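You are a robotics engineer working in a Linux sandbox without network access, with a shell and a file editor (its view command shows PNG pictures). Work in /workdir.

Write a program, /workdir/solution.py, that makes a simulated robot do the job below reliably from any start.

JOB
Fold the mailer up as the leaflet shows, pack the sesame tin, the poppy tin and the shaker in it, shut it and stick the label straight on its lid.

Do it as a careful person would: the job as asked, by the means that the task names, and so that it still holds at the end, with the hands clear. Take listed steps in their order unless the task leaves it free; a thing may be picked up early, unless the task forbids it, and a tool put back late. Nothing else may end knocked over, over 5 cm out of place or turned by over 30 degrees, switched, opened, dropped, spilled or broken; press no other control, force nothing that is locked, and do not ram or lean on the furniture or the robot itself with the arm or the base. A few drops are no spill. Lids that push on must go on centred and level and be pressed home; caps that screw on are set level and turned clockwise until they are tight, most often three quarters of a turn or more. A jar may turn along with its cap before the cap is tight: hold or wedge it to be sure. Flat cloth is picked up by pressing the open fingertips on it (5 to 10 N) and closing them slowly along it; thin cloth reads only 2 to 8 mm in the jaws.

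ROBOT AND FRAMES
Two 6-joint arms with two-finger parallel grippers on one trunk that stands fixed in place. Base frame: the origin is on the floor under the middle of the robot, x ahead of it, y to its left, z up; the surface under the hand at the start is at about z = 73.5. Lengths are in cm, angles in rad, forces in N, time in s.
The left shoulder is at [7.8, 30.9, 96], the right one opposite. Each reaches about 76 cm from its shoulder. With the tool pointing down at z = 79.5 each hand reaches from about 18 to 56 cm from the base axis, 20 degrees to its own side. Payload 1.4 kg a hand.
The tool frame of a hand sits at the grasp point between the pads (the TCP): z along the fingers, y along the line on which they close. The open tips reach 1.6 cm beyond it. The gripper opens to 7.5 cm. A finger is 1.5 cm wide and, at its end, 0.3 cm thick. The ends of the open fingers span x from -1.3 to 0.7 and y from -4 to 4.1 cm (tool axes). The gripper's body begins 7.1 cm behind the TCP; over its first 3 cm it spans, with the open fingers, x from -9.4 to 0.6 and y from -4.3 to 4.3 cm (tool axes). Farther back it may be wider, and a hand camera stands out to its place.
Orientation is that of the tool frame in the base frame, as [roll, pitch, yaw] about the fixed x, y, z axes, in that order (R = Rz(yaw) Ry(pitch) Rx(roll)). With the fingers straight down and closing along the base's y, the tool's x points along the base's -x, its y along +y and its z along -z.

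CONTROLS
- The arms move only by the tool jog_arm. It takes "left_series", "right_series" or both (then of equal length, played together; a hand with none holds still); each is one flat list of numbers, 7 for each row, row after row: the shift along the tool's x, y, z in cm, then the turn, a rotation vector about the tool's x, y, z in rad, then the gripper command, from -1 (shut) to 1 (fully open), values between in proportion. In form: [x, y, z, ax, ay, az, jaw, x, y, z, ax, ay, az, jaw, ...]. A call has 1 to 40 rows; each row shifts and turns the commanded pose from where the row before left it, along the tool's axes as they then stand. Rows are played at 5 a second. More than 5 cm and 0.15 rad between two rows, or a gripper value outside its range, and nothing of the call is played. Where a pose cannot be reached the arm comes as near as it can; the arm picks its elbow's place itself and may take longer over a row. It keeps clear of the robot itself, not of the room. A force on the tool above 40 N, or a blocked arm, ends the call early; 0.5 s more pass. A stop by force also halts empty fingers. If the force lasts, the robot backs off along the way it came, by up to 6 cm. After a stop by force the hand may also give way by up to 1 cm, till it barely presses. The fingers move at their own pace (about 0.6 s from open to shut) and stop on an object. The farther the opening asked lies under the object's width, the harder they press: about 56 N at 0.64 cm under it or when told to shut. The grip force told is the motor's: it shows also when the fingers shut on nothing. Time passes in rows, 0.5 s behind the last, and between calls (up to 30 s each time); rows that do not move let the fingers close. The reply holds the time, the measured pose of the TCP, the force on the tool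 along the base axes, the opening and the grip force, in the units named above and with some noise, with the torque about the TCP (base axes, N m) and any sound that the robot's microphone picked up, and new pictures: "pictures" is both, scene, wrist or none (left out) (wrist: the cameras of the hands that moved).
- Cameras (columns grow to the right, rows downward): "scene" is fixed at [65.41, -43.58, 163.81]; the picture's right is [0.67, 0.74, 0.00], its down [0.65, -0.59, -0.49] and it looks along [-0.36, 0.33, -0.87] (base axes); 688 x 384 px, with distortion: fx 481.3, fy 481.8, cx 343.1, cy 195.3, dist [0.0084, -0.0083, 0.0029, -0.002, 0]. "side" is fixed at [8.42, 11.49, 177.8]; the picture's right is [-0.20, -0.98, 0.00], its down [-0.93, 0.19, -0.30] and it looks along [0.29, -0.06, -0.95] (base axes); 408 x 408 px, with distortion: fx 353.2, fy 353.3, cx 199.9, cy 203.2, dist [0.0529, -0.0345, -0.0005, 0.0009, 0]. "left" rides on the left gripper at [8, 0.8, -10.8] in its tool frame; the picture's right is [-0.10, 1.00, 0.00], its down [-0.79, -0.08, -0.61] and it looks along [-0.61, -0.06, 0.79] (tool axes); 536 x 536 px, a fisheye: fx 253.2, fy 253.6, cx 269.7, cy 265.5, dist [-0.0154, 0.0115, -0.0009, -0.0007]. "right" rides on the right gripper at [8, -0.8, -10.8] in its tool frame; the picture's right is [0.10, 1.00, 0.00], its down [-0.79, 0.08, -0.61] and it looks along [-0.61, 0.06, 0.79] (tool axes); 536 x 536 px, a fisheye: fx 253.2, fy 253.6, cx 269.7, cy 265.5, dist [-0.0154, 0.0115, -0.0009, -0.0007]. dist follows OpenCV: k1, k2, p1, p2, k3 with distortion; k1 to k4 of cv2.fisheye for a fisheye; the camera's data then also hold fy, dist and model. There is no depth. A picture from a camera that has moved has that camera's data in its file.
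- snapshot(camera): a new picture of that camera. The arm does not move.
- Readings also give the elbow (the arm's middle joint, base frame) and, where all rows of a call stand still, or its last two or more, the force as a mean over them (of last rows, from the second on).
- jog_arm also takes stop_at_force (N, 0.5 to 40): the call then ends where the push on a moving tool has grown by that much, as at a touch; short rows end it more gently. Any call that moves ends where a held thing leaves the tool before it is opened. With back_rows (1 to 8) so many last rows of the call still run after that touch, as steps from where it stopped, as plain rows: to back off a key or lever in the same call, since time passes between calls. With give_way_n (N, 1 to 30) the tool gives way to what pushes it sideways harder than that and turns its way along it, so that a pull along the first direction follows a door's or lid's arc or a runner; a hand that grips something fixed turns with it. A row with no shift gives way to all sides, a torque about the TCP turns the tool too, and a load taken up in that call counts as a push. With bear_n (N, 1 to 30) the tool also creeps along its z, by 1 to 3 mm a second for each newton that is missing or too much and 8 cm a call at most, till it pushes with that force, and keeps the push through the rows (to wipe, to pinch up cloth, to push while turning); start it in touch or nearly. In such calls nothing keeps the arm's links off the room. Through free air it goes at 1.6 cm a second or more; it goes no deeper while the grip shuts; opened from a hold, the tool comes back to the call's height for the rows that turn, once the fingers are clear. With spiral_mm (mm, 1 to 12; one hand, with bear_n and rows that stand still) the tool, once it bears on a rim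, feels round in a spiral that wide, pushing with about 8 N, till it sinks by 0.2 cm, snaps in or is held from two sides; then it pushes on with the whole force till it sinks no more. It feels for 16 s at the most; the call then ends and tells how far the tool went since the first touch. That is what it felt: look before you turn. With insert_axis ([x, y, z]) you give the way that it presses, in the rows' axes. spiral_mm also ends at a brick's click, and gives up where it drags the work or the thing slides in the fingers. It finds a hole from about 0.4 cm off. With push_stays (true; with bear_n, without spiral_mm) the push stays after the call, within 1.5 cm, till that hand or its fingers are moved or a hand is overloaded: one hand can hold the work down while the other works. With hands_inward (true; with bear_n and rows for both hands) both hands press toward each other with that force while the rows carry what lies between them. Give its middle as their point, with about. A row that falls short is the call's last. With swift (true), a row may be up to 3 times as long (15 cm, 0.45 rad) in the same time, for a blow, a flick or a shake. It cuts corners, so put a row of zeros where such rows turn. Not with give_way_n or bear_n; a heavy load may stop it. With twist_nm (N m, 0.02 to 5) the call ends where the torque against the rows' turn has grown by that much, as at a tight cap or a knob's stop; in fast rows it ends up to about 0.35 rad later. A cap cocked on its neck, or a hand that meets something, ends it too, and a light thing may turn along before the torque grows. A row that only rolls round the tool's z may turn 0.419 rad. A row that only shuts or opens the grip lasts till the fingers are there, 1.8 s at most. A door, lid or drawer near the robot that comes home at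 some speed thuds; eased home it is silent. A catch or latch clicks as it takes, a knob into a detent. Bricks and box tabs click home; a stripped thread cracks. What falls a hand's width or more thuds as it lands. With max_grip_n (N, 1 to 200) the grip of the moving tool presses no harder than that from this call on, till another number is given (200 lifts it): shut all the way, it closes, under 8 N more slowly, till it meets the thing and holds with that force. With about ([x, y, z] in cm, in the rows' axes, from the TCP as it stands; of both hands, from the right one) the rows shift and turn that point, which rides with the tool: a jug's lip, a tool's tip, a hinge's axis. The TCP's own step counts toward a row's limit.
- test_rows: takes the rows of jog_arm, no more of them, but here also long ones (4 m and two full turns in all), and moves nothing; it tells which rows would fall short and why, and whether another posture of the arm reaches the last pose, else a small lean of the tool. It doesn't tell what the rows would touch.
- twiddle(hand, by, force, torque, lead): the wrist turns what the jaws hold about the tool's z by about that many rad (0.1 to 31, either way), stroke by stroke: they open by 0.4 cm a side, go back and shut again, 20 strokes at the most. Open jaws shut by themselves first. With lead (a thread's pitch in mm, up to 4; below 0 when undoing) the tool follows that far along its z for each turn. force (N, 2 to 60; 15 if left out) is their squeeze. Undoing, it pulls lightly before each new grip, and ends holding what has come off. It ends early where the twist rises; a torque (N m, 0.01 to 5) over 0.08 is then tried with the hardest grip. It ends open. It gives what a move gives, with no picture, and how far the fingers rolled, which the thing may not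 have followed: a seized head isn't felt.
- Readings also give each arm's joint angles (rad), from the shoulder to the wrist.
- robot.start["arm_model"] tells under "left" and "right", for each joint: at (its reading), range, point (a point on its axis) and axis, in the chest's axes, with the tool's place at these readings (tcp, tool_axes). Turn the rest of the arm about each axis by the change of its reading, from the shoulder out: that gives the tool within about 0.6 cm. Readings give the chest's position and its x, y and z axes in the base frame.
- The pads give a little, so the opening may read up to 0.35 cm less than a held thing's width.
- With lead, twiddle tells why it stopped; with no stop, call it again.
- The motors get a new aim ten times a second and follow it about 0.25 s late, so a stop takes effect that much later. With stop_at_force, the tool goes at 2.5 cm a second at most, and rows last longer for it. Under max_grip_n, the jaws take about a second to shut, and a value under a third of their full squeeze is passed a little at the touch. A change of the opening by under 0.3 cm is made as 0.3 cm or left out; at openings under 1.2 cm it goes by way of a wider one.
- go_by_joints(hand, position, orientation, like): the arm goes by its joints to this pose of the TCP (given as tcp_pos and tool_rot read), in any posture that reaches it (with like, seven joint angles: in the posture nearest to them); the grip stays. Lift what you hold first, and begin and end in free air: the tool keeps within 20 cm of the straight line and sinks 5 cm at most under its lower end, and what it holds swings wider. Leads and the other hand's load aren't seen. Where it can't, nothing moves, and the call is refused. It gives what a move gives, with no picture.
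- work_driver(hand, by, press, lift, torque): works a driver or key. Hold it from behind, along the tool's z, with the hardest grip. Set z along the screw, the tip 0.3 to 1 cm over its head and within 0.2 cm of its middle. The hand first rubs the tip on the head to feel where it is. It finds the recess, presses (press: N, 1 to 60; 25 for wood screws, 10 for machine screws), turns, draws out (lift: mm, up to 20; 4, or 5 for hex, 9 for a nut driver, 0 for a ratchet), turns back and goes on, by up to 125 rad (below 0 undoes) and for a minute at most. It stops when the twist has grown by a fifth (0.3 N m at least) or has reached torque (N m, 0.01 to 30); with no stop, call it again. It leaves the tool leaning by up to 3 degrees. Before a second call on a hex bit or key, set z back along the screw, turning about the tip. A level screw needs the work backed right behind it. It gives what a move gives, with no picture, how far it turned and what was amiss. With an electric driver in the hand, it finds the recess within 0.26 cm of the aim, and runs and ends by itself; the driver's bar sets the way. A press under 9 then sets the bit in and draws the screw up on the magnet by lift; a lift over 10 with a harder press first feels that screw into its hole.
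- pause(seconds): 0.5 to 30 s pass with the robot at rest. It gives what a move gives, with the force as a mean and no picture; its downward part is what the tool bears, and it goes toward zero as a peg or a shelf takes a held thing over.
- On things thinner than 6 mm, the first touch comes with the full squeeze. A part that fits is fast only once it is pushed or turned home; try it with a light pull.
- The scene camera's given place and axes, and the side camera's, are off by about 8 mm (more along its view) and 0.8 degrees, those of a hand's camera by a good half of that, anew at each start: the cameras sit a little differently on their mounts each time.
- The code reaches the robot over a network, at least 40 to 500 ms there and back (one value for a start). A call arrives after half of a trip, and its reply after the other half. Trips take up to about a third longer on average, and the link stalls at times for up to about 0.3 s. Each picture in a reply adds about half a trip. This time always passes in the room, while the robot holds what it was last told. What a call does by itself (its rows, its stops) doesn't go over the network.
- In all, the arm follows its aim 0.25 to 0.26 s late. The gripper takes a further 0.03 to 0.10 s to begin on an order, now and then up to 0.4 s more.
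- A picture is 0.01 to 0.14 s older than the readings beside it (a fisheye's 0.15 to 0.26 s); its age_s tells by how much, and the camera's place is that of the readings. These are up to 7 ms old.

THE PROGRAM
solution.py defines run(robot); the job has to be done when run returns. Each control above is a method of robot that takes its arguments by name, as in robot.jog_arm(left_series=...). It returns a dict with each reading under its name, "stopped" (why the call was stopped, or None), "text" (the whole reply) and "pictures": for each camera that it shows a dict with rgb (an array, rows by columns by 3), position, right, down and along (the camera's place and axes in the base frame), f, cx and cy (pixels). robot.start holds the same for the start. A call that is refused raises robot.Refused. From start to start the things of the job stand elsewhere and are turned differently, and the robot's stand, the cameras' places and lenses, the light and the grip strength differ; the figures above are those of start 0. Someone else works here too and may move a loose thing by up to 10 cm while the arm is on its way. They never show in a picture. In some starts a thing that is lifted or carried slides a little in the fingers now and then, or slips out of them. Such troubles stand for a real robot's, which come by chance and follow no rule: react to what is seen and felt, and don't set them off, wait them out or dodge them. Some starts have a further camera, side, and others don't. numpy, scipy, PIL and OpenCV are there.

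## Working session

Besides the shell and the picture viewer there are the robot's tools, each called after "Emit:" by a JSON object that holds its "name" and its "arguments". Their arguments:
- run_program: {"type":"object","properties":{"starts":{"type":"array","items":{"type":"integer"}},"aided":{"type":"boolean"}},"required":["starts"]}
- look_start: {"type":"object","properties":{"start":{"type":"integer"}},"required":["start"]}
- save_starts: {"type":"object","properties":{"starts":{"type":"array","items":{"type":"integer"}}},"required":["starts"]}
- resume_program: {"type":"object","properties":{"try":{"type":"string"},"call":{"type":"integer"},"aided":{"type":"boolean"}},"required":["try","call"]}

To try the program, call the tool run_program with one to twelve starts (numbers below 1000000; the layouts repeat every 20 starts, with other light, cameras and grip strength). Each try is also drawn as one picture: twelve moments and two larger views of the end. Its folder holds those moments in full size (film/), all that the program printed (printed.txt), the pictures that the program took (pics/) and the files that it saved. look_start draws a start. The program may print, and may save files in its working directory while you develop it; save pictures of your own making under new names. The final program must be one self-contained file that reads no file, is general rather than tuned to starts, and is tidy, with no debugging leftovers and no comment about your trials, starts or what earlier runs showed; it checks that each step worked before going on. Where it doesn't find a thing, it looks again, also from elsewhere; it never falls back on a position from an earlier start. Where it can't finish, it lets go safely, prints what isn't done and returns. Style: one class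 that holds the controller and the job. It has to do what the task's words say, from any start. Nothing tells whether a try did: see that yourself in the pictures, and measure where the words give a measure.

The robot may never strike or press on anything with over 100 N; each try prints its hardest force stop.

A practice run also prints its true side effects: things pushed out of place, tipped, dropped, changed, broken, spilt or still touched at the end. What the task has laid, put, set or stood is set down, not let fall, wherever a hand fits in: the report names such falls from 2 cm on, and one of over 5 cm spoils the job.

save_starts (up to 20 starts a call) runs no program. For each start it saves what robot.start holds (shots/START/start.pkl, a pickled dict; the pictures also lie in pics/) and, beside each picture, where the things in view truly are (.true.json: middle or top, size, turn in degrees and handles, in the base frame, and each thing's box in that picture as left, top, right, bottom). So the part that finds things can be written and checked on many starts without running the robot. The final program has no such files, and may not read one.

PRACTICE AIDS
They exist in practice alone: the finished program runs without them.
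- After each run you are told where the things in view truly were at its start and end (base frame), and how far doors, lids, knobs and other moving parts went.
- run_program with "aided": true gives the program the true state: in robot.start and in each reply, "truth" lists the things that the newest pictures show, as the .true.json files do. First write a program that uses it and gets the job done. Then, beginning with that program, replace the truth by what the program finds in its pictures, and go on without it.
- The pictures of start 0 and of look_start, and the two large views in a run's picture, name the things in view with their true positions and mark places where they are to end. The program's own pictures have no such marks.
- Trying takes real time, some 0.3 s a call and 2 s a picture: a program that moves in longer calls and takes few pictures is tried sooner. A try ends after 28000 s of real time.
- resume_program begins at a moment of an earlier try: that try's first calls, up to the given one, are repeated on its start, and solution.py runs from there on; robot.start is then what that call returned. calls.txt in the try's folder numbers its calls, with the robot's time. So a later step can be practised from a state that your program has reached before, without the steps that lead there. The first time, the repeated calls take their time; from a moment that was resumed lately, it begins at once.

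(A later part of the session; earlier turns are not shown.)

```bash
cd /workdir/dev; cat src/d_control.py
```

```text
def finger(width, side=1):
    """The tip of one finger in the tool's frame, with the jaws open by `width`."""
    return np.array([0, side * width / 2, TIP[2]])


def hinge(point, rotation):
    """The motion that turns about a point."""
    return pose(point - rotation @ point, rotation)


class MailerJob:
    """Controller and job. Steps are written for the left side; `self.side` mirrors them."""

    def __init__(self, robot):
        self.robot = robot
        self.reply = robot.start
        self.errors = dict.fromkeys(HANDS, ERROR_MEAN)
        self.command = {hand: self.reading(hand) for hand in HANDS}
        self.lag, self.trims = dict.fromkeys(HANDS, np.zeros(6)), 0
        self.goal, self.moves = {}, []
        self.rest_goals()
        self.side, self.frame = 1, on_table(0, 0)
        self.rehearsal = None
        self.attempt = 0
        self.shape, self.loose, self.felt = dict(FLAT), {}, set()
        self.clicks = 0
        self.scene_pose = None
        self.views = {}
        self.goods, self.packed, self.trail = {}, {}, []
        self.label, self.leaflet, self.table = None, None, None

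    # ------------------------------------------------------------ readings

    def reading(self, hand):
        rotation = Rotation.from_euler("xyz", self.reply[NAME[hand] + "_tool_rot"])
        return pose(self.reply[NAME[hand] + "_tcp_pos"], rotation.as_matrix())

    def true_pose(self, hand):
        """Where a tool truly is: its reading, with the arm's errors and its give under load."""
        joints = solve_arm(hand, self.reading(hand))[0]
        strain = solve_arm(hand, self.command[hand])[0] - joints
        give = FLEX * (strain - np.clip(strain, -STICTION, STICTION))
        return true_tool(hand, joints - give, self.errors[hand])

    def opening(self, hand):
        return self.reply[NAME[hand * self.side] + "_width"]

    def miss(self, hand):
        """How far a hand's contact point has stayed from its goal, along u, v and z."""
        goal = self.goal[hand * self.side]
        offset = apply(self.true_pose(hand * self.side), goal.contact) - apply(goal.tool, goal.contact)
        return offset @ self.frame[:3, :3] * [1, self.side, 1]

    def angle(self, panel):
        return self.shape[panel, self.side]

    def holds(self, condition):
        """In a rehearsal, all goes as hoped."""
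        return condition or self.rehearsal is not None

    def require(self, condition, trouble):
        if not self.holds(condition):
            raise RuntimeError(trouble)

    def feel(self, creases, condition, trouble):
        """Note that creases were felt to fold; if they weren't, the action has failed."""
        self.require(condition, trouble)
        if self.rehearsal is None:
            self.felt.update(creases)

    # ------------------------------------------------------------ moving

    def rest_goals(self):
        """Drop all queued moves and take the hands' present poses as their goals."""
        for hand in HANDS:
            width = self.reply[NAME[hand] + "_width"]
            if self.reply[NAME[hand] + "_grasp_force"] > 3:
                width = max(0, width - 1.5)
            self.goal[hand] = SimpleNamespace(tool=self.true_pose(hand), width=width,
                                              force=np.zeros(3), contact=TIP, speed=3)
        self.reached, self.moves = dict(self.goal), []

    def to(self, hand, point=None, rotation=None, width=None, force=(0, 0, 0), contact=None,
           speed=3, together=False):
        """Queue a move that brings the tool's `contact` point to `point`, pushing with `force`.

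        What is left out stays as it was, but for the force. The speed is in cm per row.
        """
        hand *= self.side
        last, mirror = self.goal[hand], np.diag([1., self.side, 1])
        axes = self.frame[:3, :3] @ mirror
        contact = last.contact if contact is None else mirror @ contact
        rotation = last.tool[:3, :3] if rotation is None else axes @ rotation @ mirror
        point = apply(last.tool, contact) if point is None else axes @ point + self.frame[:3, 3]
        self.goal[hand] = SimpleNamespace(
            tool=pose(point - rotation @ contact, rotation), force=axes @ force, contact=contact,
            width=last.width if width is None else width, speed=speed)
        if not together:
            self.moves.append({})
        self.moves[-1][hand] = self.goal[hand]

    def both(self, *arguments, **options):
        """Queue a move of the left hand and its mirror image for the right one."""
        for together in (False, True):
            self.to(LEFT, *arguments, together=together, **options)
            self.side = -self.side

    def wait(self, rows):
        self.moves += [{} for _ in range(rows)]

    def jaws(self, hand, width):
        self.wait(1)
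        self.to(hand, width=width)
        self.wait(3)

    def take_rows(self, stride=1):
        """Cut the queued moves into rows, each with a goal for every hand that takes part."""
        hands = {hand for move in self.moves for hand in move} or HANDS
        now, rows = {hand: self.reached[hand] for hand in hands}, []
        for move in self.moves:
            count = 1
            for hand, end in move.items():
                start = now[hand]
                path = apply(end.tool, end.contact) - apply(start.tool, end.contact)
                turn = rotvec(start.tool[:3, :3].T @ end.tool[:3, :3])
                count = max(count, np.linalg.norm(path) / end.speed, np.linalg.norm(turn) / .12,
                            np.linalg.norm(end.force - start.force) / min(7, 8 * end.speed),
                            abs(end.width - start.width) / 2.5)
            for share in np.linspace(0, 1, int(np.ceil(count / stride - 1e-6)) + 1)[1:]:
                rows.append({**now, **{hand: SimpleNamespace(
                    tool=blend(now[hand].tool, end.tool, share, end.contact), contact=end.contact,
                    width=now[hand].width * (1 - share) + end.width * share, speed=3,
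                    force=now[hand].force * (1 - share) + end.force * share)
                    for hand, end in move.items()}})
            now.update(move)
        self.moves = []
        return rows

    def joint_commands(self, hand, goals, shift=np.eye(4)):
        """True joint angles for goals, and what the soft, offset joints must be told for them."""
        tools = pose(-arm_shift(hand, self.errors[hand])) @ shift @ np.array([goal.tool for goal in goals])
        joints, room = solve_arm(hand, tools)
        points = apply(tools, [goal.contact for goal in goals])
        load = torques(hand, *links(hand, joints)[:2], points,
                       np.array([goal.force for goal in goals]) @ shift[:3, :3].T)
        offset = load / STIFFNESS * (1 + FLEX) - joint_error(hand, joints, self.errors[hand])
        return joints, joints + offset, room

    def encode(self, hand, goals):
        """The rows of jog_arm for a hand's goals."""
        joints, commands, _ = self.joint_commands(hand, [self.reached[hand]] + goals)
        series = []
        for goal, step, command in zip(goals, np.diff(joints, axis=0), commands[1:]):
            self.lag[hand] = np.clip(self.lag[hand] + 1.5 * step, -STICTION, STICTION)
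            command = np.clip(command + .7 * self.lag[hand], JOINT_RANGE[0] + .02, JOINT_RANGE[1] - .02)
            target = forward(hand, command)
            change = np.linalg.solve(self.command[hand], target)
            series.append([*change[:3, 3], *rotvec(change[:3, :3]), min(1, goal.width / 3.75 - 1)])
            self.command[hand], self.reached[hand] = target, goal
        return np.round(series, 5)

    def send(self, series, **options):
        swift = any(np.linalg.norm(rows[:, :3], axis=1).max() > 4.99
                    or np.linalg.norm(rows[:, 3:6], axis=1).max() > .149 for rows in series.values())
        self.reply = self.robot.jog_arm(
            **{NAME[hand] + "_series": rows.ravel().tolist() for hand, rows in series.items()},
            **options, **({"swift": True} if swift else {}))
        self.clicks += self.reply["text"].count("click")

    def play(self, pictures="none", **options):
        """Carry out the queued moves."""
        if self.rehearsal is not None:
            self.rehearsal.rows += self.take_rows(stride=4)
            self.note_card()
            self.reached = dict(self.goal)
            return
        rows = self.take_rows()
        while rows:
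            batch, before = rows[:40], dict(self.command)
            try:
                self.send({hand: self.encode(hand, [row[hand] for row in batch]) for hand in batch[0]},
                          pictures=pictures if len(rows) <= 40 else "none", **options)
            except self.robot.Refused as refusal:
                self.command = before
                self.rest_goals()
                raise RuntimeError(f"a move was refused: {refusal}") from None
            text, done = self.reply["text"], len(batch)
            if self.trail:
                self.trail += [row[LEFT] for row in batch if LEFT in row]
            if "left the tool" in text:
                # Card that yields in the jaws is reported like this; the move goes on.
                done = max(1, min(len(rows), int(re.search(r"in row (\d+)", text)[1])) - 1)
                self.command, self.trims = {hand: self.reading(hand) for hand in HANDS}, 1
                rows = [{**self.goal, **row} for row in rows]
            elif self.reply["stopped"] or "out of reach" in text:
                trouble = self.reply["stopped"] or "a pose was out of reach"
                self.regain_command()
                raise RuntimeError(trouble)
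            rows = rows[done:]

    def regain_command(self):
        """Learn the commanded poses anew: a stop sets them to the measured ones."""
        for hand in HANDS * 3:
            if not self.reply["stopped"]:
                jaw = min(1, self.reached[hand].width / 3.75 - 1)
                rows = np.array([[0, 0, step, 0, 0, 0, jaw] for step in (-.5, -.5, -.5, .5, .5, .5)])
                self.send({hand: rows}, stop_at_force=.5)
        self.command, self.trims = {hand: self.reading(hand) for hand in HANDS}, 1
        self.rest_goals()

    def trim_command(self):
        """With both hands in free air, refine the commanded poses, which the robot doesn't tell."""
        self.trims += 1
        if self.trims <= 12:
            for hand in HANDS:
                settled = forward(hand, solve_arm(hand, self.reading(hand))[0] + .7 * self.lag[hand])
                gap = np.linalg.norm(settled[:3, 3] - self.command[hand][:3, 3])
                self.command[hand] = blend(self.command[hand], settled, .8 if gap > .7 else 1 / (self.trims + 1))

    def let_go(self):
        """Take what is carried back the way it came, open the jaws and draw the hands away."""
        self.rest_goals()
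        if self.trail:
            passed = cKDTree([goal.tool[:3, 3] for goal in self.trail]).query(self.goal[LEFT].tool[:3, 3])[1]
            self.moves = [{LEFT: goal} for goal in self.trail[passed::-1]]
            self.goal[LEFT], self.trail = self.trail[0], []
            with suppress(RuntimeError):
                self.play()
        side, frame = self.side, self.frame
        self.side, self.frame = 1, np.eye(4)
        for hand in HANDS:
            self.to(hand, width=min(7.5, self.opening(hand) + 2), contact=TIP, together=hand == RIGHT)
        self.wait(3)
        for hand in HANDS:
            tool = self.goal[hand].tool
            x, y, z = apply(tool, -np.clip(TABLE + 17 - tool[2, 3], 2, 10) * Z)
            self.to(hand, [max(x, 27), y, z])
            self.to(hand, [max(x, 30), y + hand * np.clip(18 - hand * (y - self.shape["y"]), 0, 14), z],
                    blend(tool, pose(rotation=aim(0, 10)), .4)[:3, :3])
        self.side, self.frame = side, frame
        with suppress(RuntimeError):
            self.play(max_grip_n=200)

    # ------------------------------------------------------------ looking

    def photograph(self):
        """Finish the queued moves and take pictures with both hands and the scene camera."""
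        self.moves.append(dict(self.goal))
        self.wait(2)
        self.play(pictures="both")
        if self.rehearsal is not None:
            return
        self.views = {}
        for name, picture in self.reply["pictures"].items():
            if name in NAME.values():
                hand = LEFT if name == "left" else RIGHT
                view = self.views[hand] = make_view(picture)
                view.mount = np.linalg.solve(self.reading(hand), view.pose)
                view.pose = self.true_pose(hand) @ camera_mount(view.mount, self.errors[hand])
            elif name == "scene":
                view = self.views[name] = make_view(picture)
                view.pose = view.pose if self.scene_pose is None else self.scene_pose

    def place(self):
        return np.array([self.shape[key] for key in PLACE])

    def set_place(self, place):
        self.shape = {**self.shape, **dict(zip(PLACE, place))}
        self.frame = on_table(*place)

    def stand_back(self, height=14):
        """Queue the move to where both hands see the whole mailer."""
        x, y, _ = self.place()
        self.frame = on_table(np.clip(x - 3, 33, 42), np.clip(y, -6, 16))
        self.both([0, 20, height], aim(0, np.interp(x, [30, 42], [-3, 20])), 7, contact=TIP)
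        self.set_place(self.place())

    def keep_away(self, hand, v=24, **options):
        """Queue the move that takes an idle hand out of the mailer's way."""
        self.to(hand, [-2, v * hand, 15], aim(-self.shape["yaw"] * self.side, 5), 7, contact=TIP, **options)

    def search_blank(self, views):
        """The flat blank's shape, with no idea of its place beforehand."""
        spread = dict(x=4, y=4, yaw=12)
        fits = []
        for y in (-12, 0, 12):
            for yaw in (-35, 0, 35):
                guess = search_shape(views, {**FLAT, "x": 32, "y": y, "yaw": yaw}, spread)
                fits.append((coverage(views, guess), guess))
        return max(fits, key=lambda fit: fit[0])[1]

    def fit_loosely(self, view, shape):
        """Fit the flat blank in all six degrees of freedom, for a camera that isn't calibrated."""
        guess = search_shape([view], shape, dict(x=1.5, y=1.5, yaw=5))
        fit = refine_shape([view], guess, dict(x=3, y=3, yaw=8, z=1, roll=2, tilt=2), shape)
        return fit.shape if fit.points > 60 and fit.share > .75 else None

    def survey(self):
        """Look at the table from many poses; calibrate the arms on the blank; find all things."""
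        self.set_place((32, 0, 0))
        self.stand_back(17)
        self.photograph()
        shape = self.search_blank([self.views[hand] for hand in HANDS])
        self.frame = on_table(np.clip(shape["x"], 32, 34.5), np.clip(shape["y"], -3, 3))
        shots, views = [], []
        for point, heading, pitch, lean in (
                ((0, 13, 12), 0, -22, 0), ((3, 13, 13), 0, 5, -35), ((9, 15, 14), 0, 32, 0),
                ((9, 14, 13), 80, -30, 0), ((14, 25, 14), 0, 12, 0), ((3, 24, 15), -20, 0, 15),
                ((6, 13, 13), -90, 0, 0), ((3, 13, 12), -90, 32, 0), ((1, 20, 15), 0, 0, 0)):
            self.both(point, aim(heading, pitch, lean), 7)
            self.photograph()
            self.trim_command()
            for hand in HANDS:
                view = self.views[hand]
                views.append(view)
                seen = self.fit_loosely(view, shape)
                joints = solve_arm(hand, self.reading(hand))[0]
                view.hand, view.joints = hand, joints
                if seen:
                    index = match_outline(view, seen, 3)[0]
                    index = index[np.linspace(0, len(index) - 1, 16).astype(int)]
                    shots.append(SimpleNamespace(
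                        hand=hand, joints=joints, mount=view.mount,
                        view=view, points=RIM[index] + CARD * Z,
                        pixels=project(view, rim_points(seen, view.pose[:3, 3])[index])))
        self.require(all(sum(shot.hand == hand for shot in shots) >= 5 for hand in HANDS),
                     "the blank wasn't seen well enough")
        errors, place, misfit = calibrate(shots, shape)
        self.require(np.percentile(misfit, 80) < 2.5, "the pictures of the blank disagree")
        self.errors = errors
        self.set_place(place)
        self.rest_goals()
        for view in views:
            error = errors[view.hand]
            view.pose = true_tool(view.hand, view.joints, error) @ camera_mount(view.mount, error)
        scene = self.views["scene"]
        seen = self.fit_loosely(scene, self.shape)
        if seen:
            self.scene_pose = panel_frames(self.shape)[0] @ np.linalg.solve(panel_frames(seen)[0], scene.pose)
        self.table = map_table(views)
        self.leaflet = find_leaflet(self.table)
        self.find_goods([view for view in views if view.hand == LEFT], GOODS)
        self.find_feeder([view for view in views if view.hand == RIGHT])
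        self.require(len(self.goods) == len(GOODS) and self.label is not None, "not all things were found")

    def find_goods(self, views, names):
        """Update the places of containers on the table; give the names of those that were seen."""
        seen = []
        for name in names:
            score, x, y = max(find_container(view, name, (16, 82, -30, 64)) for view in views)
            if score > .45:
                self.goods[name] = np.array([x, y])
                seen.append(name)
        return seen

    def find_feeder(self, views):
        """Update the place of the label on its feeder; tell whether it was seen."""
        found = [find_label(view, (16, 76, -58, 10), FEEDER[1, 2]) for view in views]
        found = [label for label in found if label]
        if found:
            self.label = np.array(min(found)[1:])
        return bool(found)

    def search(self, hand, point, finder, trouble):
        """Look for a thing with a hand at a point and, if need be, from places around it."""
        for offset in ((0, 0, 0), (-2, 6, 7), (-2, -6, 7)):
            self.to(hand, np.add(point, offset))
            self.photograph()
            self.to(hand, point)
            if self.rehearsal is not None or finder([self.views[hand]]):
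                return
        raise RuntimeError(trouble)

    def measure(self, spread, guesses=({},)):
        """Fit the mailer's place and the creases named in `spread` to the newest pictures."""
        views = [view for name, view in self.views.items() if name in HANDS or self.scene_pose is not None]
        spread = {"x": 2.5, "y": 2.5, "yaw": 8, **spread}
        fits = []
        for guess in guesses:
            expected = {**self.shape, **guess}
            for start in (expected, search_shape(views, expected, spread)):
                fit = refine_shape(views, start, spread, expected)
                fits.append((coverage(views, fit.shape) - 30 * len(fits), fit))
        return max(fits, key=lambda fit: fit[0])[1]

    def gauge(self, angle, *guesses):
        """Measure an angle while the hands stay where they are; the first guess is hoped for."""
        self.shape = {**self.shape, **guesses[0]}
        self.photograph()
        if self.rehearsal is None:
            self.shape = self.measure({angle: 10}, guesses).shape
            self.set_place(self.place())
        return self.shape[angle]

    def confirm(self, follow=False, creases=()):
        """Check that the mailer lies as it did; with `follow`, take up its small shifts."""
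        self.photograph()
        if self.rehearsal is None:
            fit = self.measure(dict.fromkeys(creases, 8))
            self.require(fit.points > 50 and fit.share > .45, "the mailer doesn't lie as it should")
            place = np.array([fit.shape[key] for key in PLACE])
            moved = np.linalg.norm((place - self.place()) * [1, 1, .15])
            if follow or moved > 1.5:
                self.shape = fit.shape
                self.set_place(place)
            self.require(moved < (3 if follow else 1.5), "the mailer has moved")

    def look(self, changed=None, likely=True):
        """Stand back and measure the mailer. `changed` holds crease angles that are hoped for."""
        changed = changed or {}
        spread = {**self.loose, **dict.fromkeys(changed, 15), **dict.fromkeys(self.felt, .3)}
        self.loose = dict.fromkeys(spread, 4)
        halfway = {key: (self.shape[key] + angle) / 2 for key, angle in changed.items()}
        guesses = [changed, halfway, {}][::1 if likely else -1] if changed else [{}]
        for height in (14, 18, 16):
            self.stand_back(height)
            if not self.guarded("stand back", self.photograph):
                continue
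            self.trim_command()
            fit = self.measure(spread, guesses)
            if fit.points > 80 and fit.share > .7:
                self.shape = fit.shape
                self.set_place(self.place())
                self.find_goods([self.views[LEFT]], list(self.goods))
                return
            x, y, yaw = self.place()
            guesses = [{**guess, "x": x + dx, "y": y + dy, "yaw": yaw + turn} for guess in guesses[:3]
                       for dx, dy, turn in ((0, 0, 0), (0, 0, 30), (0, 0, -30), (7, 0, 0), (-7, 0, 0))]
        raise RuntimeError("the mailer wasn't recognised")

    # ------------------------------------------------------------ planning

    def rehearse(self, action, *arguments):
        """Go through an action in thought; give the hands' goals and the card's outlines."""
        saved = dict(self.goal), dict(self.reached), self.moves, dict(self.shape), self.frame, self.side
        script = self.rehearsal = SimpleNamespace(rows=[], card=[], frame=self.frame)
        self.moves = []
        self.stand_back()
        self.reached, self.moves, self.frame = dict(self.goal), [], script.frame
        action(*arguments)
        self.play()
        self.goal, self.reached, self.moves, self.shape, self.frame, self.side = saved
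        self.rehearsal = None
        return script

    def note_card(self, motion=np.eye(4)):
        """In a rehearsal, record where the card is by now."""
        if self.rehearsal is not None:
            self.rehearsal.card.append(apply(motion, rim_points(self.shape)[::3]))

    def margins(self, script, shift=np.eye(4)):
        """What a rehearsed action, shifted, has to spare (cm) toward each limit; and its sweep."""
        balls = [(apply(shift, np.concatenate(script.card)), 0.)]
        spare = []
        for hand in HANDS:
            goals = [row[hand] for row in script.rows if hand in row]
            if goals:
                joints, commands, room = self.joint_commands(hand, goals, shift)
                widths = np.array([goal.width for goal in goals])
                centres, radii = arm_balls(hand, joints, widths)
                balls.append((centres + arm_shift(hand, self.errors[hand]), radii))
                centres, radii = arm_balls(hand, commands, widths)
                room = np.minimum(room, solve_arm(hand, forward(hand, commands))[1])
                spare += [15 * room.min(), min((box_distance(centres, box) - radii).min() for box in TRUNK)]
        to_feeder = np.linalg.inv(on_table(*self.label))
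        to_board = np.linalg.inv(self.leaflet @ pose(rotation=ry(LEAFLET_LEAN)))
        board = np.array([[0, -LEAFLET_HALF, -20], [30, LEAFLET_HALF, 30]])
        for centres, radii in balls:
            spare += [(box_distance(apply(to_feeder, centres), FEEDER) - radii).min() - .5,
                      (box_distance(apply(to_board, centres), board) - radii).min() + .5]
        return np.array(spare), balls

    def crowding(self, script, shift=np.eye(4)):
        """Zero if a rehearsed action has 2 cm to spare everywhere, else the more the tighter it is."""
        return np.sum(np.maximum(2 - self.margins(script, shift)[0], 0) ** 2)

    def best_place(self, script, usual):
        """The place near the usual one where the mailer leaves most room for an action."""
        def cost(place):
            shift = on_table(*place) @ np.linalg.inv(script.frame)
            edge = apply(on_table(*place), [[[-DEPTH - 1, v, 0] for v in (-WIDTH, WIDTH)]])
            return (self.crowding(script, shift) + .004 * np.sum(((place - usual) * [1, .7, .4]) ** 2)
                    + 2 * (1 - is_bare(self.table, edge).max()))

        best = np.array(usual, float)
        lowest = cost(best)
        steps = [sign * np.array(step) for sign in (1, -1)
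                 for step in ((1, 0, 0), (0, 1, 0), (0, 0, 3), (0, 1, 3), (0, 1, -3), (1, 1, 0), (1, -1, 0))]
        for stride in (4, 2, 1, .5):
            while True:
                value, index = min((cost(best + stride * step), index) for index, step in enumerate(steps))
                if value > lowest - .01:
                    break
                best, lowest = best + stride * steps[index], value
        return lowest, self.place() if cost(self.place()) < lowest + 1 else best
```

```bash
cd /workdir/dev; sed -n 1,470p src/e_job.py
```

```text
    def make_room(self, usual, action, *arguments):
        """Bring the mailer to where an action has room, and clear the containers out of its way."""
        side = self.side
        for _ in range(3):
            script = self.rehearse(action, *arguments)
            place = self.best_place(script, usual)[1]
            balls = self.margins(script, on_table(*place) @ np.linalg.inv(script.frame))[1]
            there, self.side = np.allclose(place, self.place()), 1
            if not there:
                path = self.best_path(place)
                balls += self.margins(self.rehearse(self.carry, path))[1]
            swept = cKDTree(np.concatenate([centres[centres[..., 2] - radii < TABLE + 4.5][:, :2]
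                                            for centres, radii in balls]))
            for name in sorted(self.goods, key=lambda name: -self.goods[name][1]):
                if swept.query(self.goods[name])[0] < 5:
                    self.set_aside(name, swept)
                    self.look()
            if not there:
                self.carry(path)
                self.look()
            self.side = side
            if there:
                return

    def fold(self, what, action, usual, hoped, side=1, needs=None):
        """Repeat an action till the creases in `hoped` {crease: (usual angle, least)} are folded.

        `needs` is another such fold that has to be there before each attempt.
        """
        self.felt -= set(hoped)
        for attempt in range(ATTEMPTS + 1):
            if all(crease in self.felt if least is FELT else self.shape[crease] >= least
                   for crease, (_, least) in hoped.items()):
                return
            self.require(attempt < ATTEMPTS, f"could not {what}")
            if needs:
                self.fold(*needs)
            self.side, self.attempt = side, attempt
            passed = self.guarded(what, self.make_room, usual, action) and self.guarded(what, action)
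            self.side = 1
            self.shape.update({crease: hoped[crease][0] for crease in self.felt.intersection(hoped)})
            self.look({crease: hoped[crease][0] for crease in hoped if crease not in self.felt}, passed)

    def repeat(self, what, action, *arguments, check=None):
        """Repeat an action till it goes through or, if there is a check, till that is met."""
        for self.attempt in range(ATTEMPTS):
            passed = self.guarded(what, action, *arguments)
            if self.table is not None:
                self.look()
            if check(*arguments) if check else passed:
                return
        raise RuntimeError(f"could not {what}")

    def guarded(self, what, action, *arguments):
        """Do an action and tell whether it went through; if not, let go."""
        try:
            action(*arguments)
            self.play()
        except RuntimeError as trouble:
            print(f"While trying to {what}: {trouble}")
            self.let_go()
            return False
        return True

    # ------------------------------------------------------------ moving the mailer

    def best_path(self, place):
        """Places along which the mailer gets to another one with most room."""
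        start = self.place()
        shares = np.linspace(0, 1, int(np.linalg.norm((place - start) * [1, 1, .45]) / 2.5) + 2)[1:]
        paths = [start + (place - start) * shares[:, None] ** np.array(delays)
                 for delays in ((1, 1, 1), (2, 1, 1), (1, 1, 2), (2, .7, 2), (1, .7, 3), (3, .7, 1))]
        return min(paths, key=lambda path: round(self.crowding(self.rehearse(self.carry, path)), 1))

    def carry(self, path):
        """Take the mailer along the table, in the way that its state allows."""
        if self.shape["lid"] > 22:
            self.turn_box(path)
        elif self.shape["front"] > 70:
            self.hold_front(-2.5, 0)
            for stop in path:
                self.set_place(stop)
                self.to(RIGHT, [-DEPTH, -2.5, 3.2], aim(90, 25), speed=1)
                self.keep_away(LEFT, together=True)
                self.note_card()
            self.release_front(-2.5)
        else:
            self.slide_blank(path)

    def slide_blank(self, path):
        """Two fingertips press on the blank and push it along the table."""
        x, _, yaw = self.place()
        farthest = 9 if max(self.shape["back ear", hand] for hand in HANDS) < 10 else 2
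        spots = {hand: np.array([np.clip((30 - x + 12.5 * hand * sin(yaw)) / cos(yaw), -1, farthest),
                                 12.5 * hand, CARD]) for hand in HANDS}

        def fingertips(offset, push=0, before=np.eye(4), speed=3):
            for hand, spot in spots.items():
                way = spot - apply(before, spot)
                self.to(hand, spot + offset, aim(-60 * hand - self.shape["yaw"], 12), 0, contact=TIP,
                        force=push * (.9 * way / max(np.linalg.norm(way), .5) - Z), speed=speed,
                        together=hand == RIGHT)

        fingertips(11 * Z)
        fingertips(2.5 * Z)
        self.confirm()
        fingertips(0, speed=.6)
        fingertips(0, 5)
        for stop in path:
            before = np.linalg.inv(on_table(*stop)) @ self.frame
            self.set_place(stop)
            fingertips(0, 5, before, .8)
            self.note_card()
        fingertips(0, 1)
        fingertips(11 * Z)

    def turn_box(self, path):
        grip, spot = ry(-12) @ aim(-90, 30), np.array([0, 11.4, 3])
        self.both([0, 14, 10], grip, 6, contact=TIP)
        self.both(spot + 2 * Y)
        self.both(spot, force=-4 * Y, speed=.7)
        for stop in path:
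            self.set_place(stop)
            self.both(spot, grip, force=-4 * Y, speed=1)
            self.note_card()
        self.both(spot + 2 * Y)
        self.both([-3, 15, 10])

    def hold_front(self, v, push, pitch=25, height=3):
        """The right hand pinches the standing front wall and presses the box on the table."""
        spot, grip = np.array([-DEPTH, v, height]), aim(90, pitch)
        self.to(RIGHT, [-7, -14, 11], grip, 4.5, contact=TIP)
        self.to(RIGHT, spot - 6 * grip[:, 2])
        self.confirm()
        self.to(RIGHT, spot, speed=2)
        self.jaws(RIGHT, 0)
        self.to(RIGHT, force=-push * Z)
        self.play()
        self.require(self.opening(RIGHT) > .1, "the front wall was missed")

    def release_front(self, v):
        self.to(RIGHT)
        self.jaws(RIGHT, 3)
        self.to(RIGHT, [-DEPTH, v - 2, 9.5])
        self.to(RIGHT, [-6, -17, 13], aim(50, 15))

    # ------------------------------------------------------------ folding the tray
    # Card springs back to about half the angle it was bent to, so creases are folded too far.

    def fold_back_ear(self):
        """One hand pins the blank; the other lifts the ear by its edge and lays it right over."""
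        crease, reach, pin = np.array([8, EAR, 0]), 5.32, np.array([8, -5, CARD])
        edge = crease + reach * Y
        self.to(RIGHT, pin + 10 * Z, aim(0, 10, 15), 0, contact=TIP)
        self.to(LEFT, edge + Y + 8 * Z, aim(0, 0, -8), 4, contact=finger(4), together=True)
        self.to(RIGHT, pin + 2 * Z)
        self.to(LEFT, edge + Y + 2 * Z, together=True)
        self.confirm()
        self.to(RIGHT, pin, speed=.6)
        self.to(RIGHT, force=-16 * Z)
        if self.angle("back ear") < 14:
            push = 8 + min(self.attempt, 3)
            self.to(LEFT, edge + .8 * Y, speed=.5)
            self.to(LEFT, force=-3 * Z)
            self.to(LEFT, edge, force=-3 * Z - 2 * Y, speed=.4)
            self.to(LEFT, force=-5 * Z - push * Y)
            self.to(RIGHT, force=-16 * Z + .3 * push * Y, together=True)
            self.play()
            self.to(LEFT, force=-2 * Z - push * Y)
            self.to(LEFT, force=-push * Y)
            for share in np.linspace(0, 1, 19)[1:]:
                turn = rx(46 * (.6 * share + .4 * share ** 2))
                self.to(LEFT, crease + reach * turn @ Y, force=turn @ [0, push * (.3 * share - 1), .7 + share])
            self.to(LEFT, crease + (reach + .7) * turn @ Y)
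            self.to(RIGHT, force=-16 * Z, together=True)
            self.to(LEFT, edge + 1.5 * Y + 3 * Z)
            self.play()

        def under_ear(angle):
            return crease + CARD * Z + rx(angle) @ [0, reach - 1.3, -.3]

        self.to(LEFT, edge + .8 * Y + .5 * Z, aim(0, 3, -28), 3, contact=finger(3), speed=.8)
        self.to(LEFT, edge - .6 * Y + .55 * Z, speed=1)
        for angle in range(20, 180, 20):
            self.to(LEFT, under_ear(angle), aim(0, 3, np.interp(angle, [20, 100], [-28, -12])),
                    force=2 * rx(angle) @ Z)
        self.to(LEFT, under_ear(180), force=-2 * Z)
        self.to(LEFT, force=-6 * Z)
        self.wait(5)
        for angle in (150, 120, 90, 70):
            self.to(LEFT, under_ear(angle) + .3 * Z)
        self.to(LEFT, crease + 3 * Y + 9 * Z)
        self.to(RIGHT)
        self.to(RIGHT, pin + 10 * Z)

    def raise_walls(self):
        """Twist the back wall up by its ear, tip the base up by it, and bend the front wall over."""
        home, start, spot = self.place(), self.shape["back"], np.array([8.45, EAR, 2.44])

        def twist(angle, up=0, **options):
            # The hand needs more room toward the trunk as it tilts, and the lid leaves it more.
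            if angle > start:
                self.set_place(home + max(0, 34 - home[0]) * np.clip(angle / 35 - .4, 0, 1) * X)
            else:
                self.set_place(home)
            self.to(LEFT, apply(hinge(BACK_CREASE, ry(-angle)), spot) + up * Z, aim(0, angle + 2 * up - 21),
                    contact=TIP, **options)

        self.to(LEFT, apply(hinge(BACK_CREASE, ry(-start)), spot) + [-1, 0, 9], aim(0, start - 5), 4, contact=TIP)
        self.keep_away(RIGHT, together=True)
        twist(start, 5)
        self.confirm()
        twist(start)
        self.jaws(LEFT, 0)
        self.play()
        self.require(self.opening(LEFT) > .1, "the back ear was missed")
        for angle in np.linspace(start, 80, 6)[1:]:
            twist(angle, force=-np.interp(angle, [45, 80], [1.5, 7]) * Z)
        self.wait(16)
        self.require(self.gauge("back", {"back": 80}, {"back": 45, "x": home[0]}) > 68, "the back ear slipped")
        for angle in (60, 45, 30, 15, 0):
            twist(angle)
        twist(0, force=-2 * Z)
        tilt = self.gauge("tilt", {"tilt": 39, "back": 0})
        self.require(25 < tilt < 60, "the base didn't tip up")

        def edge(tip):
            return apply(hinge(BACK_CREASE, ry(tip)), [-11.4, 2.5, CARD / 2])

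        def bend(tip, angle, **options):
            crease = apply(hinge(BACK_CREASE, ry(tip)), [-DEPTH, 2.5, CARD / 2])
            self.to(RIGHT, crease + 3.6 * ry(angle) @ -X, ry(angle - 90) @ aim(90, 35), contact=TIP, **options)

        self.to(RIGHT, [-4, -14, 18], aim(60, 25), 6, contact=finger(6))
        self.to(RIGHT, edge(tilt) + [-1.2, 0, 2.5], aim(90, 35))
        self.to(RIGHT, edge(tilt) + [-1.2, 0, -2.2], speed=2)
        for tip in np.linspace(tilt, 72, 4):
            self.to(RIGHT, edge(tip) - 2.2 * Z, speed=1.2)
        self.wait(2)
        self.to(RIGHT, edge(72) + [.3, 0, -2.3], width=0, contact=TIP)
        self.wait(3)
        self.play()
        self.require(self.opening(RIGHT) > .1, "the front wall was missed")
        self.jaws(LEFT, 3)
        self.to(LEFT, [10, 11, 9], aim(0, -8))
        self.to(LEFT, [8, 24, 13], aim(0, 18))
        bend(85, 95, force=[2, 0, -7])
        bend(97, 105, force=[4, 0, -10])
        self.wait(24)
        for tip, angle in ((70, 88), (45, 85), (22, 85)):
            bend(tip, angle)
        bend(0, 88, force=-3 * Z)
        bend(0, 110, force=-8 * Z)
        self.wait(5)
        bend(0, 80)
        self.jaws(RIGHT, 4.5)
        self.to(RIGHT, [-6.5, 0, 9.5])
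        self.to(RIGHT, [-4, -15, 13], aim(50, 15))

    def crease_front(self):
        """One hand rolls the front wall down onto the base and the other presses it nearly flat."""
        crease, grip = np.array([-DEPTH, 0, CARD / 2]), aim(90, 35)

        def bend(angle, radius=3.6, **options):
            self.to(RIGHT, crease + 2.5 * Y - radius * ry(angle) @ X, ry(angle - 90) @ grip,
                    contact=TIP, **options)

        def press(angle, push=0, slant=0, gap=0):
            self.to(LEFT, crease + ry(angle) @ [-4.3, 9, -.35 - gap], aim(-25, 14, -13), 0,
                    force=-push * ry(-slant) @ Z, contact=TIP, speed=2)

        def follow(angle):
            # The blank slides along a little with the hand.
            self.shape["front"] = angle
            self.set_place(self.place() + self.frame[:3, 0])
            self.confirm(follow=True)

        over = crease + [-4.6 * cos(self.shape["front"]), 2.5, 9]
        self.to(RIGHT, over - 4 * Y, grip, 5, contact=TIP)
        self.confirm()
        self.to(RIGHT, over - 6.2 * Z, speed=2)
        self.wait(1)
        bend(85, width=0)
        self.wait(3)
        follow(83)
        self.require(self.opening(RIGHT) > .1, "the front wall was missed")
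        for angle in (90, 110, 125, 139):
            bend(angle, force=-angle / 14 * Z)
        follow(138)
        press(135, gap=5)
        press(135, gap=1)
        press(135)
        press(137, 14, 18)
        self.to(RIGHT, force=-2 * Z, together=True)
        self.play()
        press(145, 18, 10)
        self.to(RIGHT, width=2.5, together=True)
        self.wait(1)
        bend(132, 7.5)
        self.to(RIGHT, [-3, -8, 12], aim(90, 25))
        self.play()
        press(160, 22, 3)
        self.wait(15)
        self.play()
        ahead, _, above = self.miss(LEFT)
        press(135, 8, 10)
        press(115, 4, 20)
        press(95, gap=.5)
        press(85, gap=2)
        self.to(LEFT, [-8, 15, 10], aim(-45, 15))
        self.play()
        self.feel(["front"], abs(ahead) < 3 and -1.3 < above < .9, "the front wall wasn't pressed down")

    def sweep_front_ear(self):
        """The outer finger swings the ear in, and the jaws squeeze it against the front wall."""
        def go(point, width, **options):
            self.to(LEFT, point, aim(-90, 38), width, contact=finger(width), **options)

        def behind_ear(angle):
            return np.array([-DEPTH, EAR, 3]) + rz(-angle) @ [-.6, 3.6, 0]

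        go(behind_ear(-50) + 7 * Z, 0)
        go(behind_ear(-50), 0)
        for angle in (-25, 0, 25, 50, 75, 100, 120):
            go(behind_ear(angle), max(0, behind_ear(angle)[0] + 6.6), force=rz(-angle) @ X, speed=1.2)
        go([-3.2, 7.4, 3], 2.8, speed=1)
        go([-5.4, 7, 3], 0)
        self.wait(4)
        self.play()
        self.feel([("front ear", self.side)], .3 < self.opening(LEFT) < 1, "a front ear didn't fold")

    def fold_front_ears(self):
        self.hold_front(-5, 3)
        self.confirm(follow=True)
        self.sweep_front_ear()
        self.to(LEFT, force=-3 * Z)
        self.jaws(RIGHT, 3)
        self.to(RIGHT, [-DEPTH, -8, 9])
        self.side = -self.side
        self.sweep_front_ear()
        self.wait(10)
        for self.side in HANDS:
            self.to(LEFT, [-3.3, 9, 3], width=5.5, contact=TIP)
            self.wait(2)
            self.to(LEFT, [-3.5, 12.5, 3.5])
            self.to(LEFT, [-4, 16, 11])

    def lift_side_flap(self):
        """Rock the box onto the flap, which then stays off the table enough for a fingertip."""
        crease, spot = np.array([0, WIDTH, 0]), np.array([-DEPTH, 5, 2.6])
        self.keep_away(RIGHT, 31)
        self.side = -self.side
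        self.hold_front(-spot[1], 0, 5, spot[2])
        self.side = -self.side
        top = 47 + 3 * self.attempt
        for share in (1, 2, 3, 2, 1, 0):
            rock = hinge(crease, rx(-top * share / 3))
            self.to(LEFT, apply(rock, spot), rock[:3, :3] @ aim(-90, 5), force=-2 * Z)
            self.wait(12 * (share == 3))
            self.note_card(self.frame @ rock @ np.linalg.inv(self.frame))
        self.jaws(LEFT, 3)
        self.to(LEFT, spot + 7 * Z)

    def roll_side_wall(self):
        """Raise the side flap, roll it over the ears and push its tabs into their slots."""
        if self.shape["top", -self.side] > 60:
            self.to(RIGHT, [-1, -10.5, 10], aim(0, 30), 4, contact=TIP)
            self.confirm()
            self.to(RIGHT, [0, -10.5, 3], speed=2)
            self.jaws(RIGHT, 0)
            self.to(RIGHT, force=-8 * Z)
            self.confirm(follow=True)
        else:
            self.stand_back_wall_up()
        self.require(self.opening(RIGHT) > .1, "the box wasn't held")

        def inner_finger(point, width, lean, pitch=30, **options):
            self.to(LEFT, point, aim(0, pitch, -lean), width, contact=finger(width, -1), **options)

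        def outer_finger(v, height, width, lean, **options):
            self.to(LEFT, [0, v, height], aim(0, 30, -lean), width, contact=finger(width), **options)

        foot, top = np.array([0, WIDTH, CARD / 2]), np.array([0, WIDTH, 5.93])
        curl, clicks = min(90, self.angle("top") + self.angle("inner")), self.clicks
        if curl < 25:
            inner_finger(foot + 19 * rx(42) @ Y, 0, 22, 10)
            inner_finger(foot + 13.3 * rx(7) @ Y, 0, 22, 10)
            inner_finger(foot + 11.2 * rx(8) @ Y, 0, 28, 10, speed=1)
            for angle in (20, 35, 50, 65, 80, 88):
                inner_finger(foot + np.interp(angle, [10, 65], [11, 9.2]) * rx(angle) @ Y,
                             np.interp(angle, [40, 80], [0, 6.5]), np.interp(angle, [10, 50], [28, 45]),
                             np.interp(angle, [10, 50], [10, 30]), force=-angle / 50 * Y, speed=1.2)
        else:
            inner_finger(foot + 17 * rx(45) @ Y, 7, 35, 20)
            for angle in np.linspace(max(35, self.angle("outer") - 20), 88, 4):
                if curl < 70:
                    inner_finger(foot + rx(angle) @ (WALL * Y + rx(curl) @ [0, 3.4, -.4]), 6.5, 45, speed=1.2)
                else:
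                    outer_finger(*(foot + rx(angle) @ [0, 5, -.3])[1:], 7.2, 45, speed=1.2)
        self.wait(3)
        for angle in np.arange(90, curl, -15)[::-1]:
            turn = rx(86 + angle)
            inner_finger(top + 3.4 * turn @ Y, 6.5, 45, force=(1.5 + angle / 90) * turn @ Z, speed=.8)
        outer_finger(11.2, 3.3, 4.8, 40)
        outer_finger(11.1, 3.1, 3.8, 28, force=-Z)
        outer_finger(11.1, 2.6, 3.4, 14, force=-Z)
        for trial in range(4):
            outer_finger(11.1, 1.8, 3.2, 0, force=-2.5 * Z)
            self.wait(3)
            outer_finger(11, 1.8, 1.6, 0)
            self.to(LEFT, [0, 10.5, 1.8], width=0, contact=TIP)
            self.wait(2)
            self.play(max_grip_n=200)
            self.require(self.opening(LEFT) > .45, "the side wall didn't roll over")
            if self.holds(self.opening(LEFT) < 1.2):
                # Lightly shut, the fingers slide down the wall and draw its inner half along.
                self.wait(2)
                self.to(LEFT, [0, 10.5, 1], force=-(18 + 3 * trial) * Z, speed=.2)
                self.wait(2)
                with suppress(RuntimeError):
                    self.play(max_grip_n=6 + 2 * trial)
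                if self.holds(self.clicks > clicks):
                    break
        locked = ["front", "back"] + [(panel, self.side) for panel in ("outer", "top", "inner")]
        self.feel(locked, self.clicks > clicks, "the tabs didn't click")
        self.to(LEFT)
        self.jaws(LEFT, 3)
        self.to(LEFT, [-1, 10.5, 10])
        self.play(max_grip_n=200)
        self.to(RIGHT)
        self.jaws(RIGHT, 3)
        self.to(RIGHT, [-1, -10.5, 10], aim(0, 35))

    def stand_back_wall_up(self):
        """The right hand pinches its back ear and holds the back wall almost upright by it.

        Any farther, and the lid's wing is in the side flap's way; much less, and the ear is.
        """
        # The lid's long edges show the slope better than the wall's own.
        slack = np.clip(self.shape["lid"], -5, 5)
        start, spot = self.shape["back"] + slack, np.array([7.85, -EAR, 2.54])
        self.shape.update(back=start, lid=self.shape["lid"] - slack)

        def on_ear(angle):
            return apply(hinge(BACK_CREASE, ry(-angle)), spot)

        def twist(angle, extra=0):
            self.to(RIGHT, on_ear(angle), aim(0, angle + extra - 40), force=(start - angle) / 6 * Z)

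        self.to(RIGHT, on_ear(start) + [-1, 0, 7], aim(0, start - 28), 4, contact=TIP)
        self.confirm()
        twist(start)
        self.jaws(RIGHT, 0)
        for angle in np.linspace(start, 88.5, 5)[1:]:
            twist(angle)
        self.shape["back"], extra = 88, 0
        for _ in range(3):
            self.confirm(follow=True, creases=["back"])
            if self.shape["back"] > 85.5:
                break
            extra = min(extra + 88 - self.shape["back"], 10)
            twist(88.5, extra)
        self.require(self.shape["back"] > 82, "the back wall didn't come upright")

    # ------------------------------------------------------------ the containers

    def reach_for(self, spot, grip, onward=None):
        self.frame = on_table(*spot)
        self.to(LEFT, 11 * Z, grip, 7.5, contact=-.4 * X)
        self.to(LEFT, GRIP_HEIGHT * Z)
```

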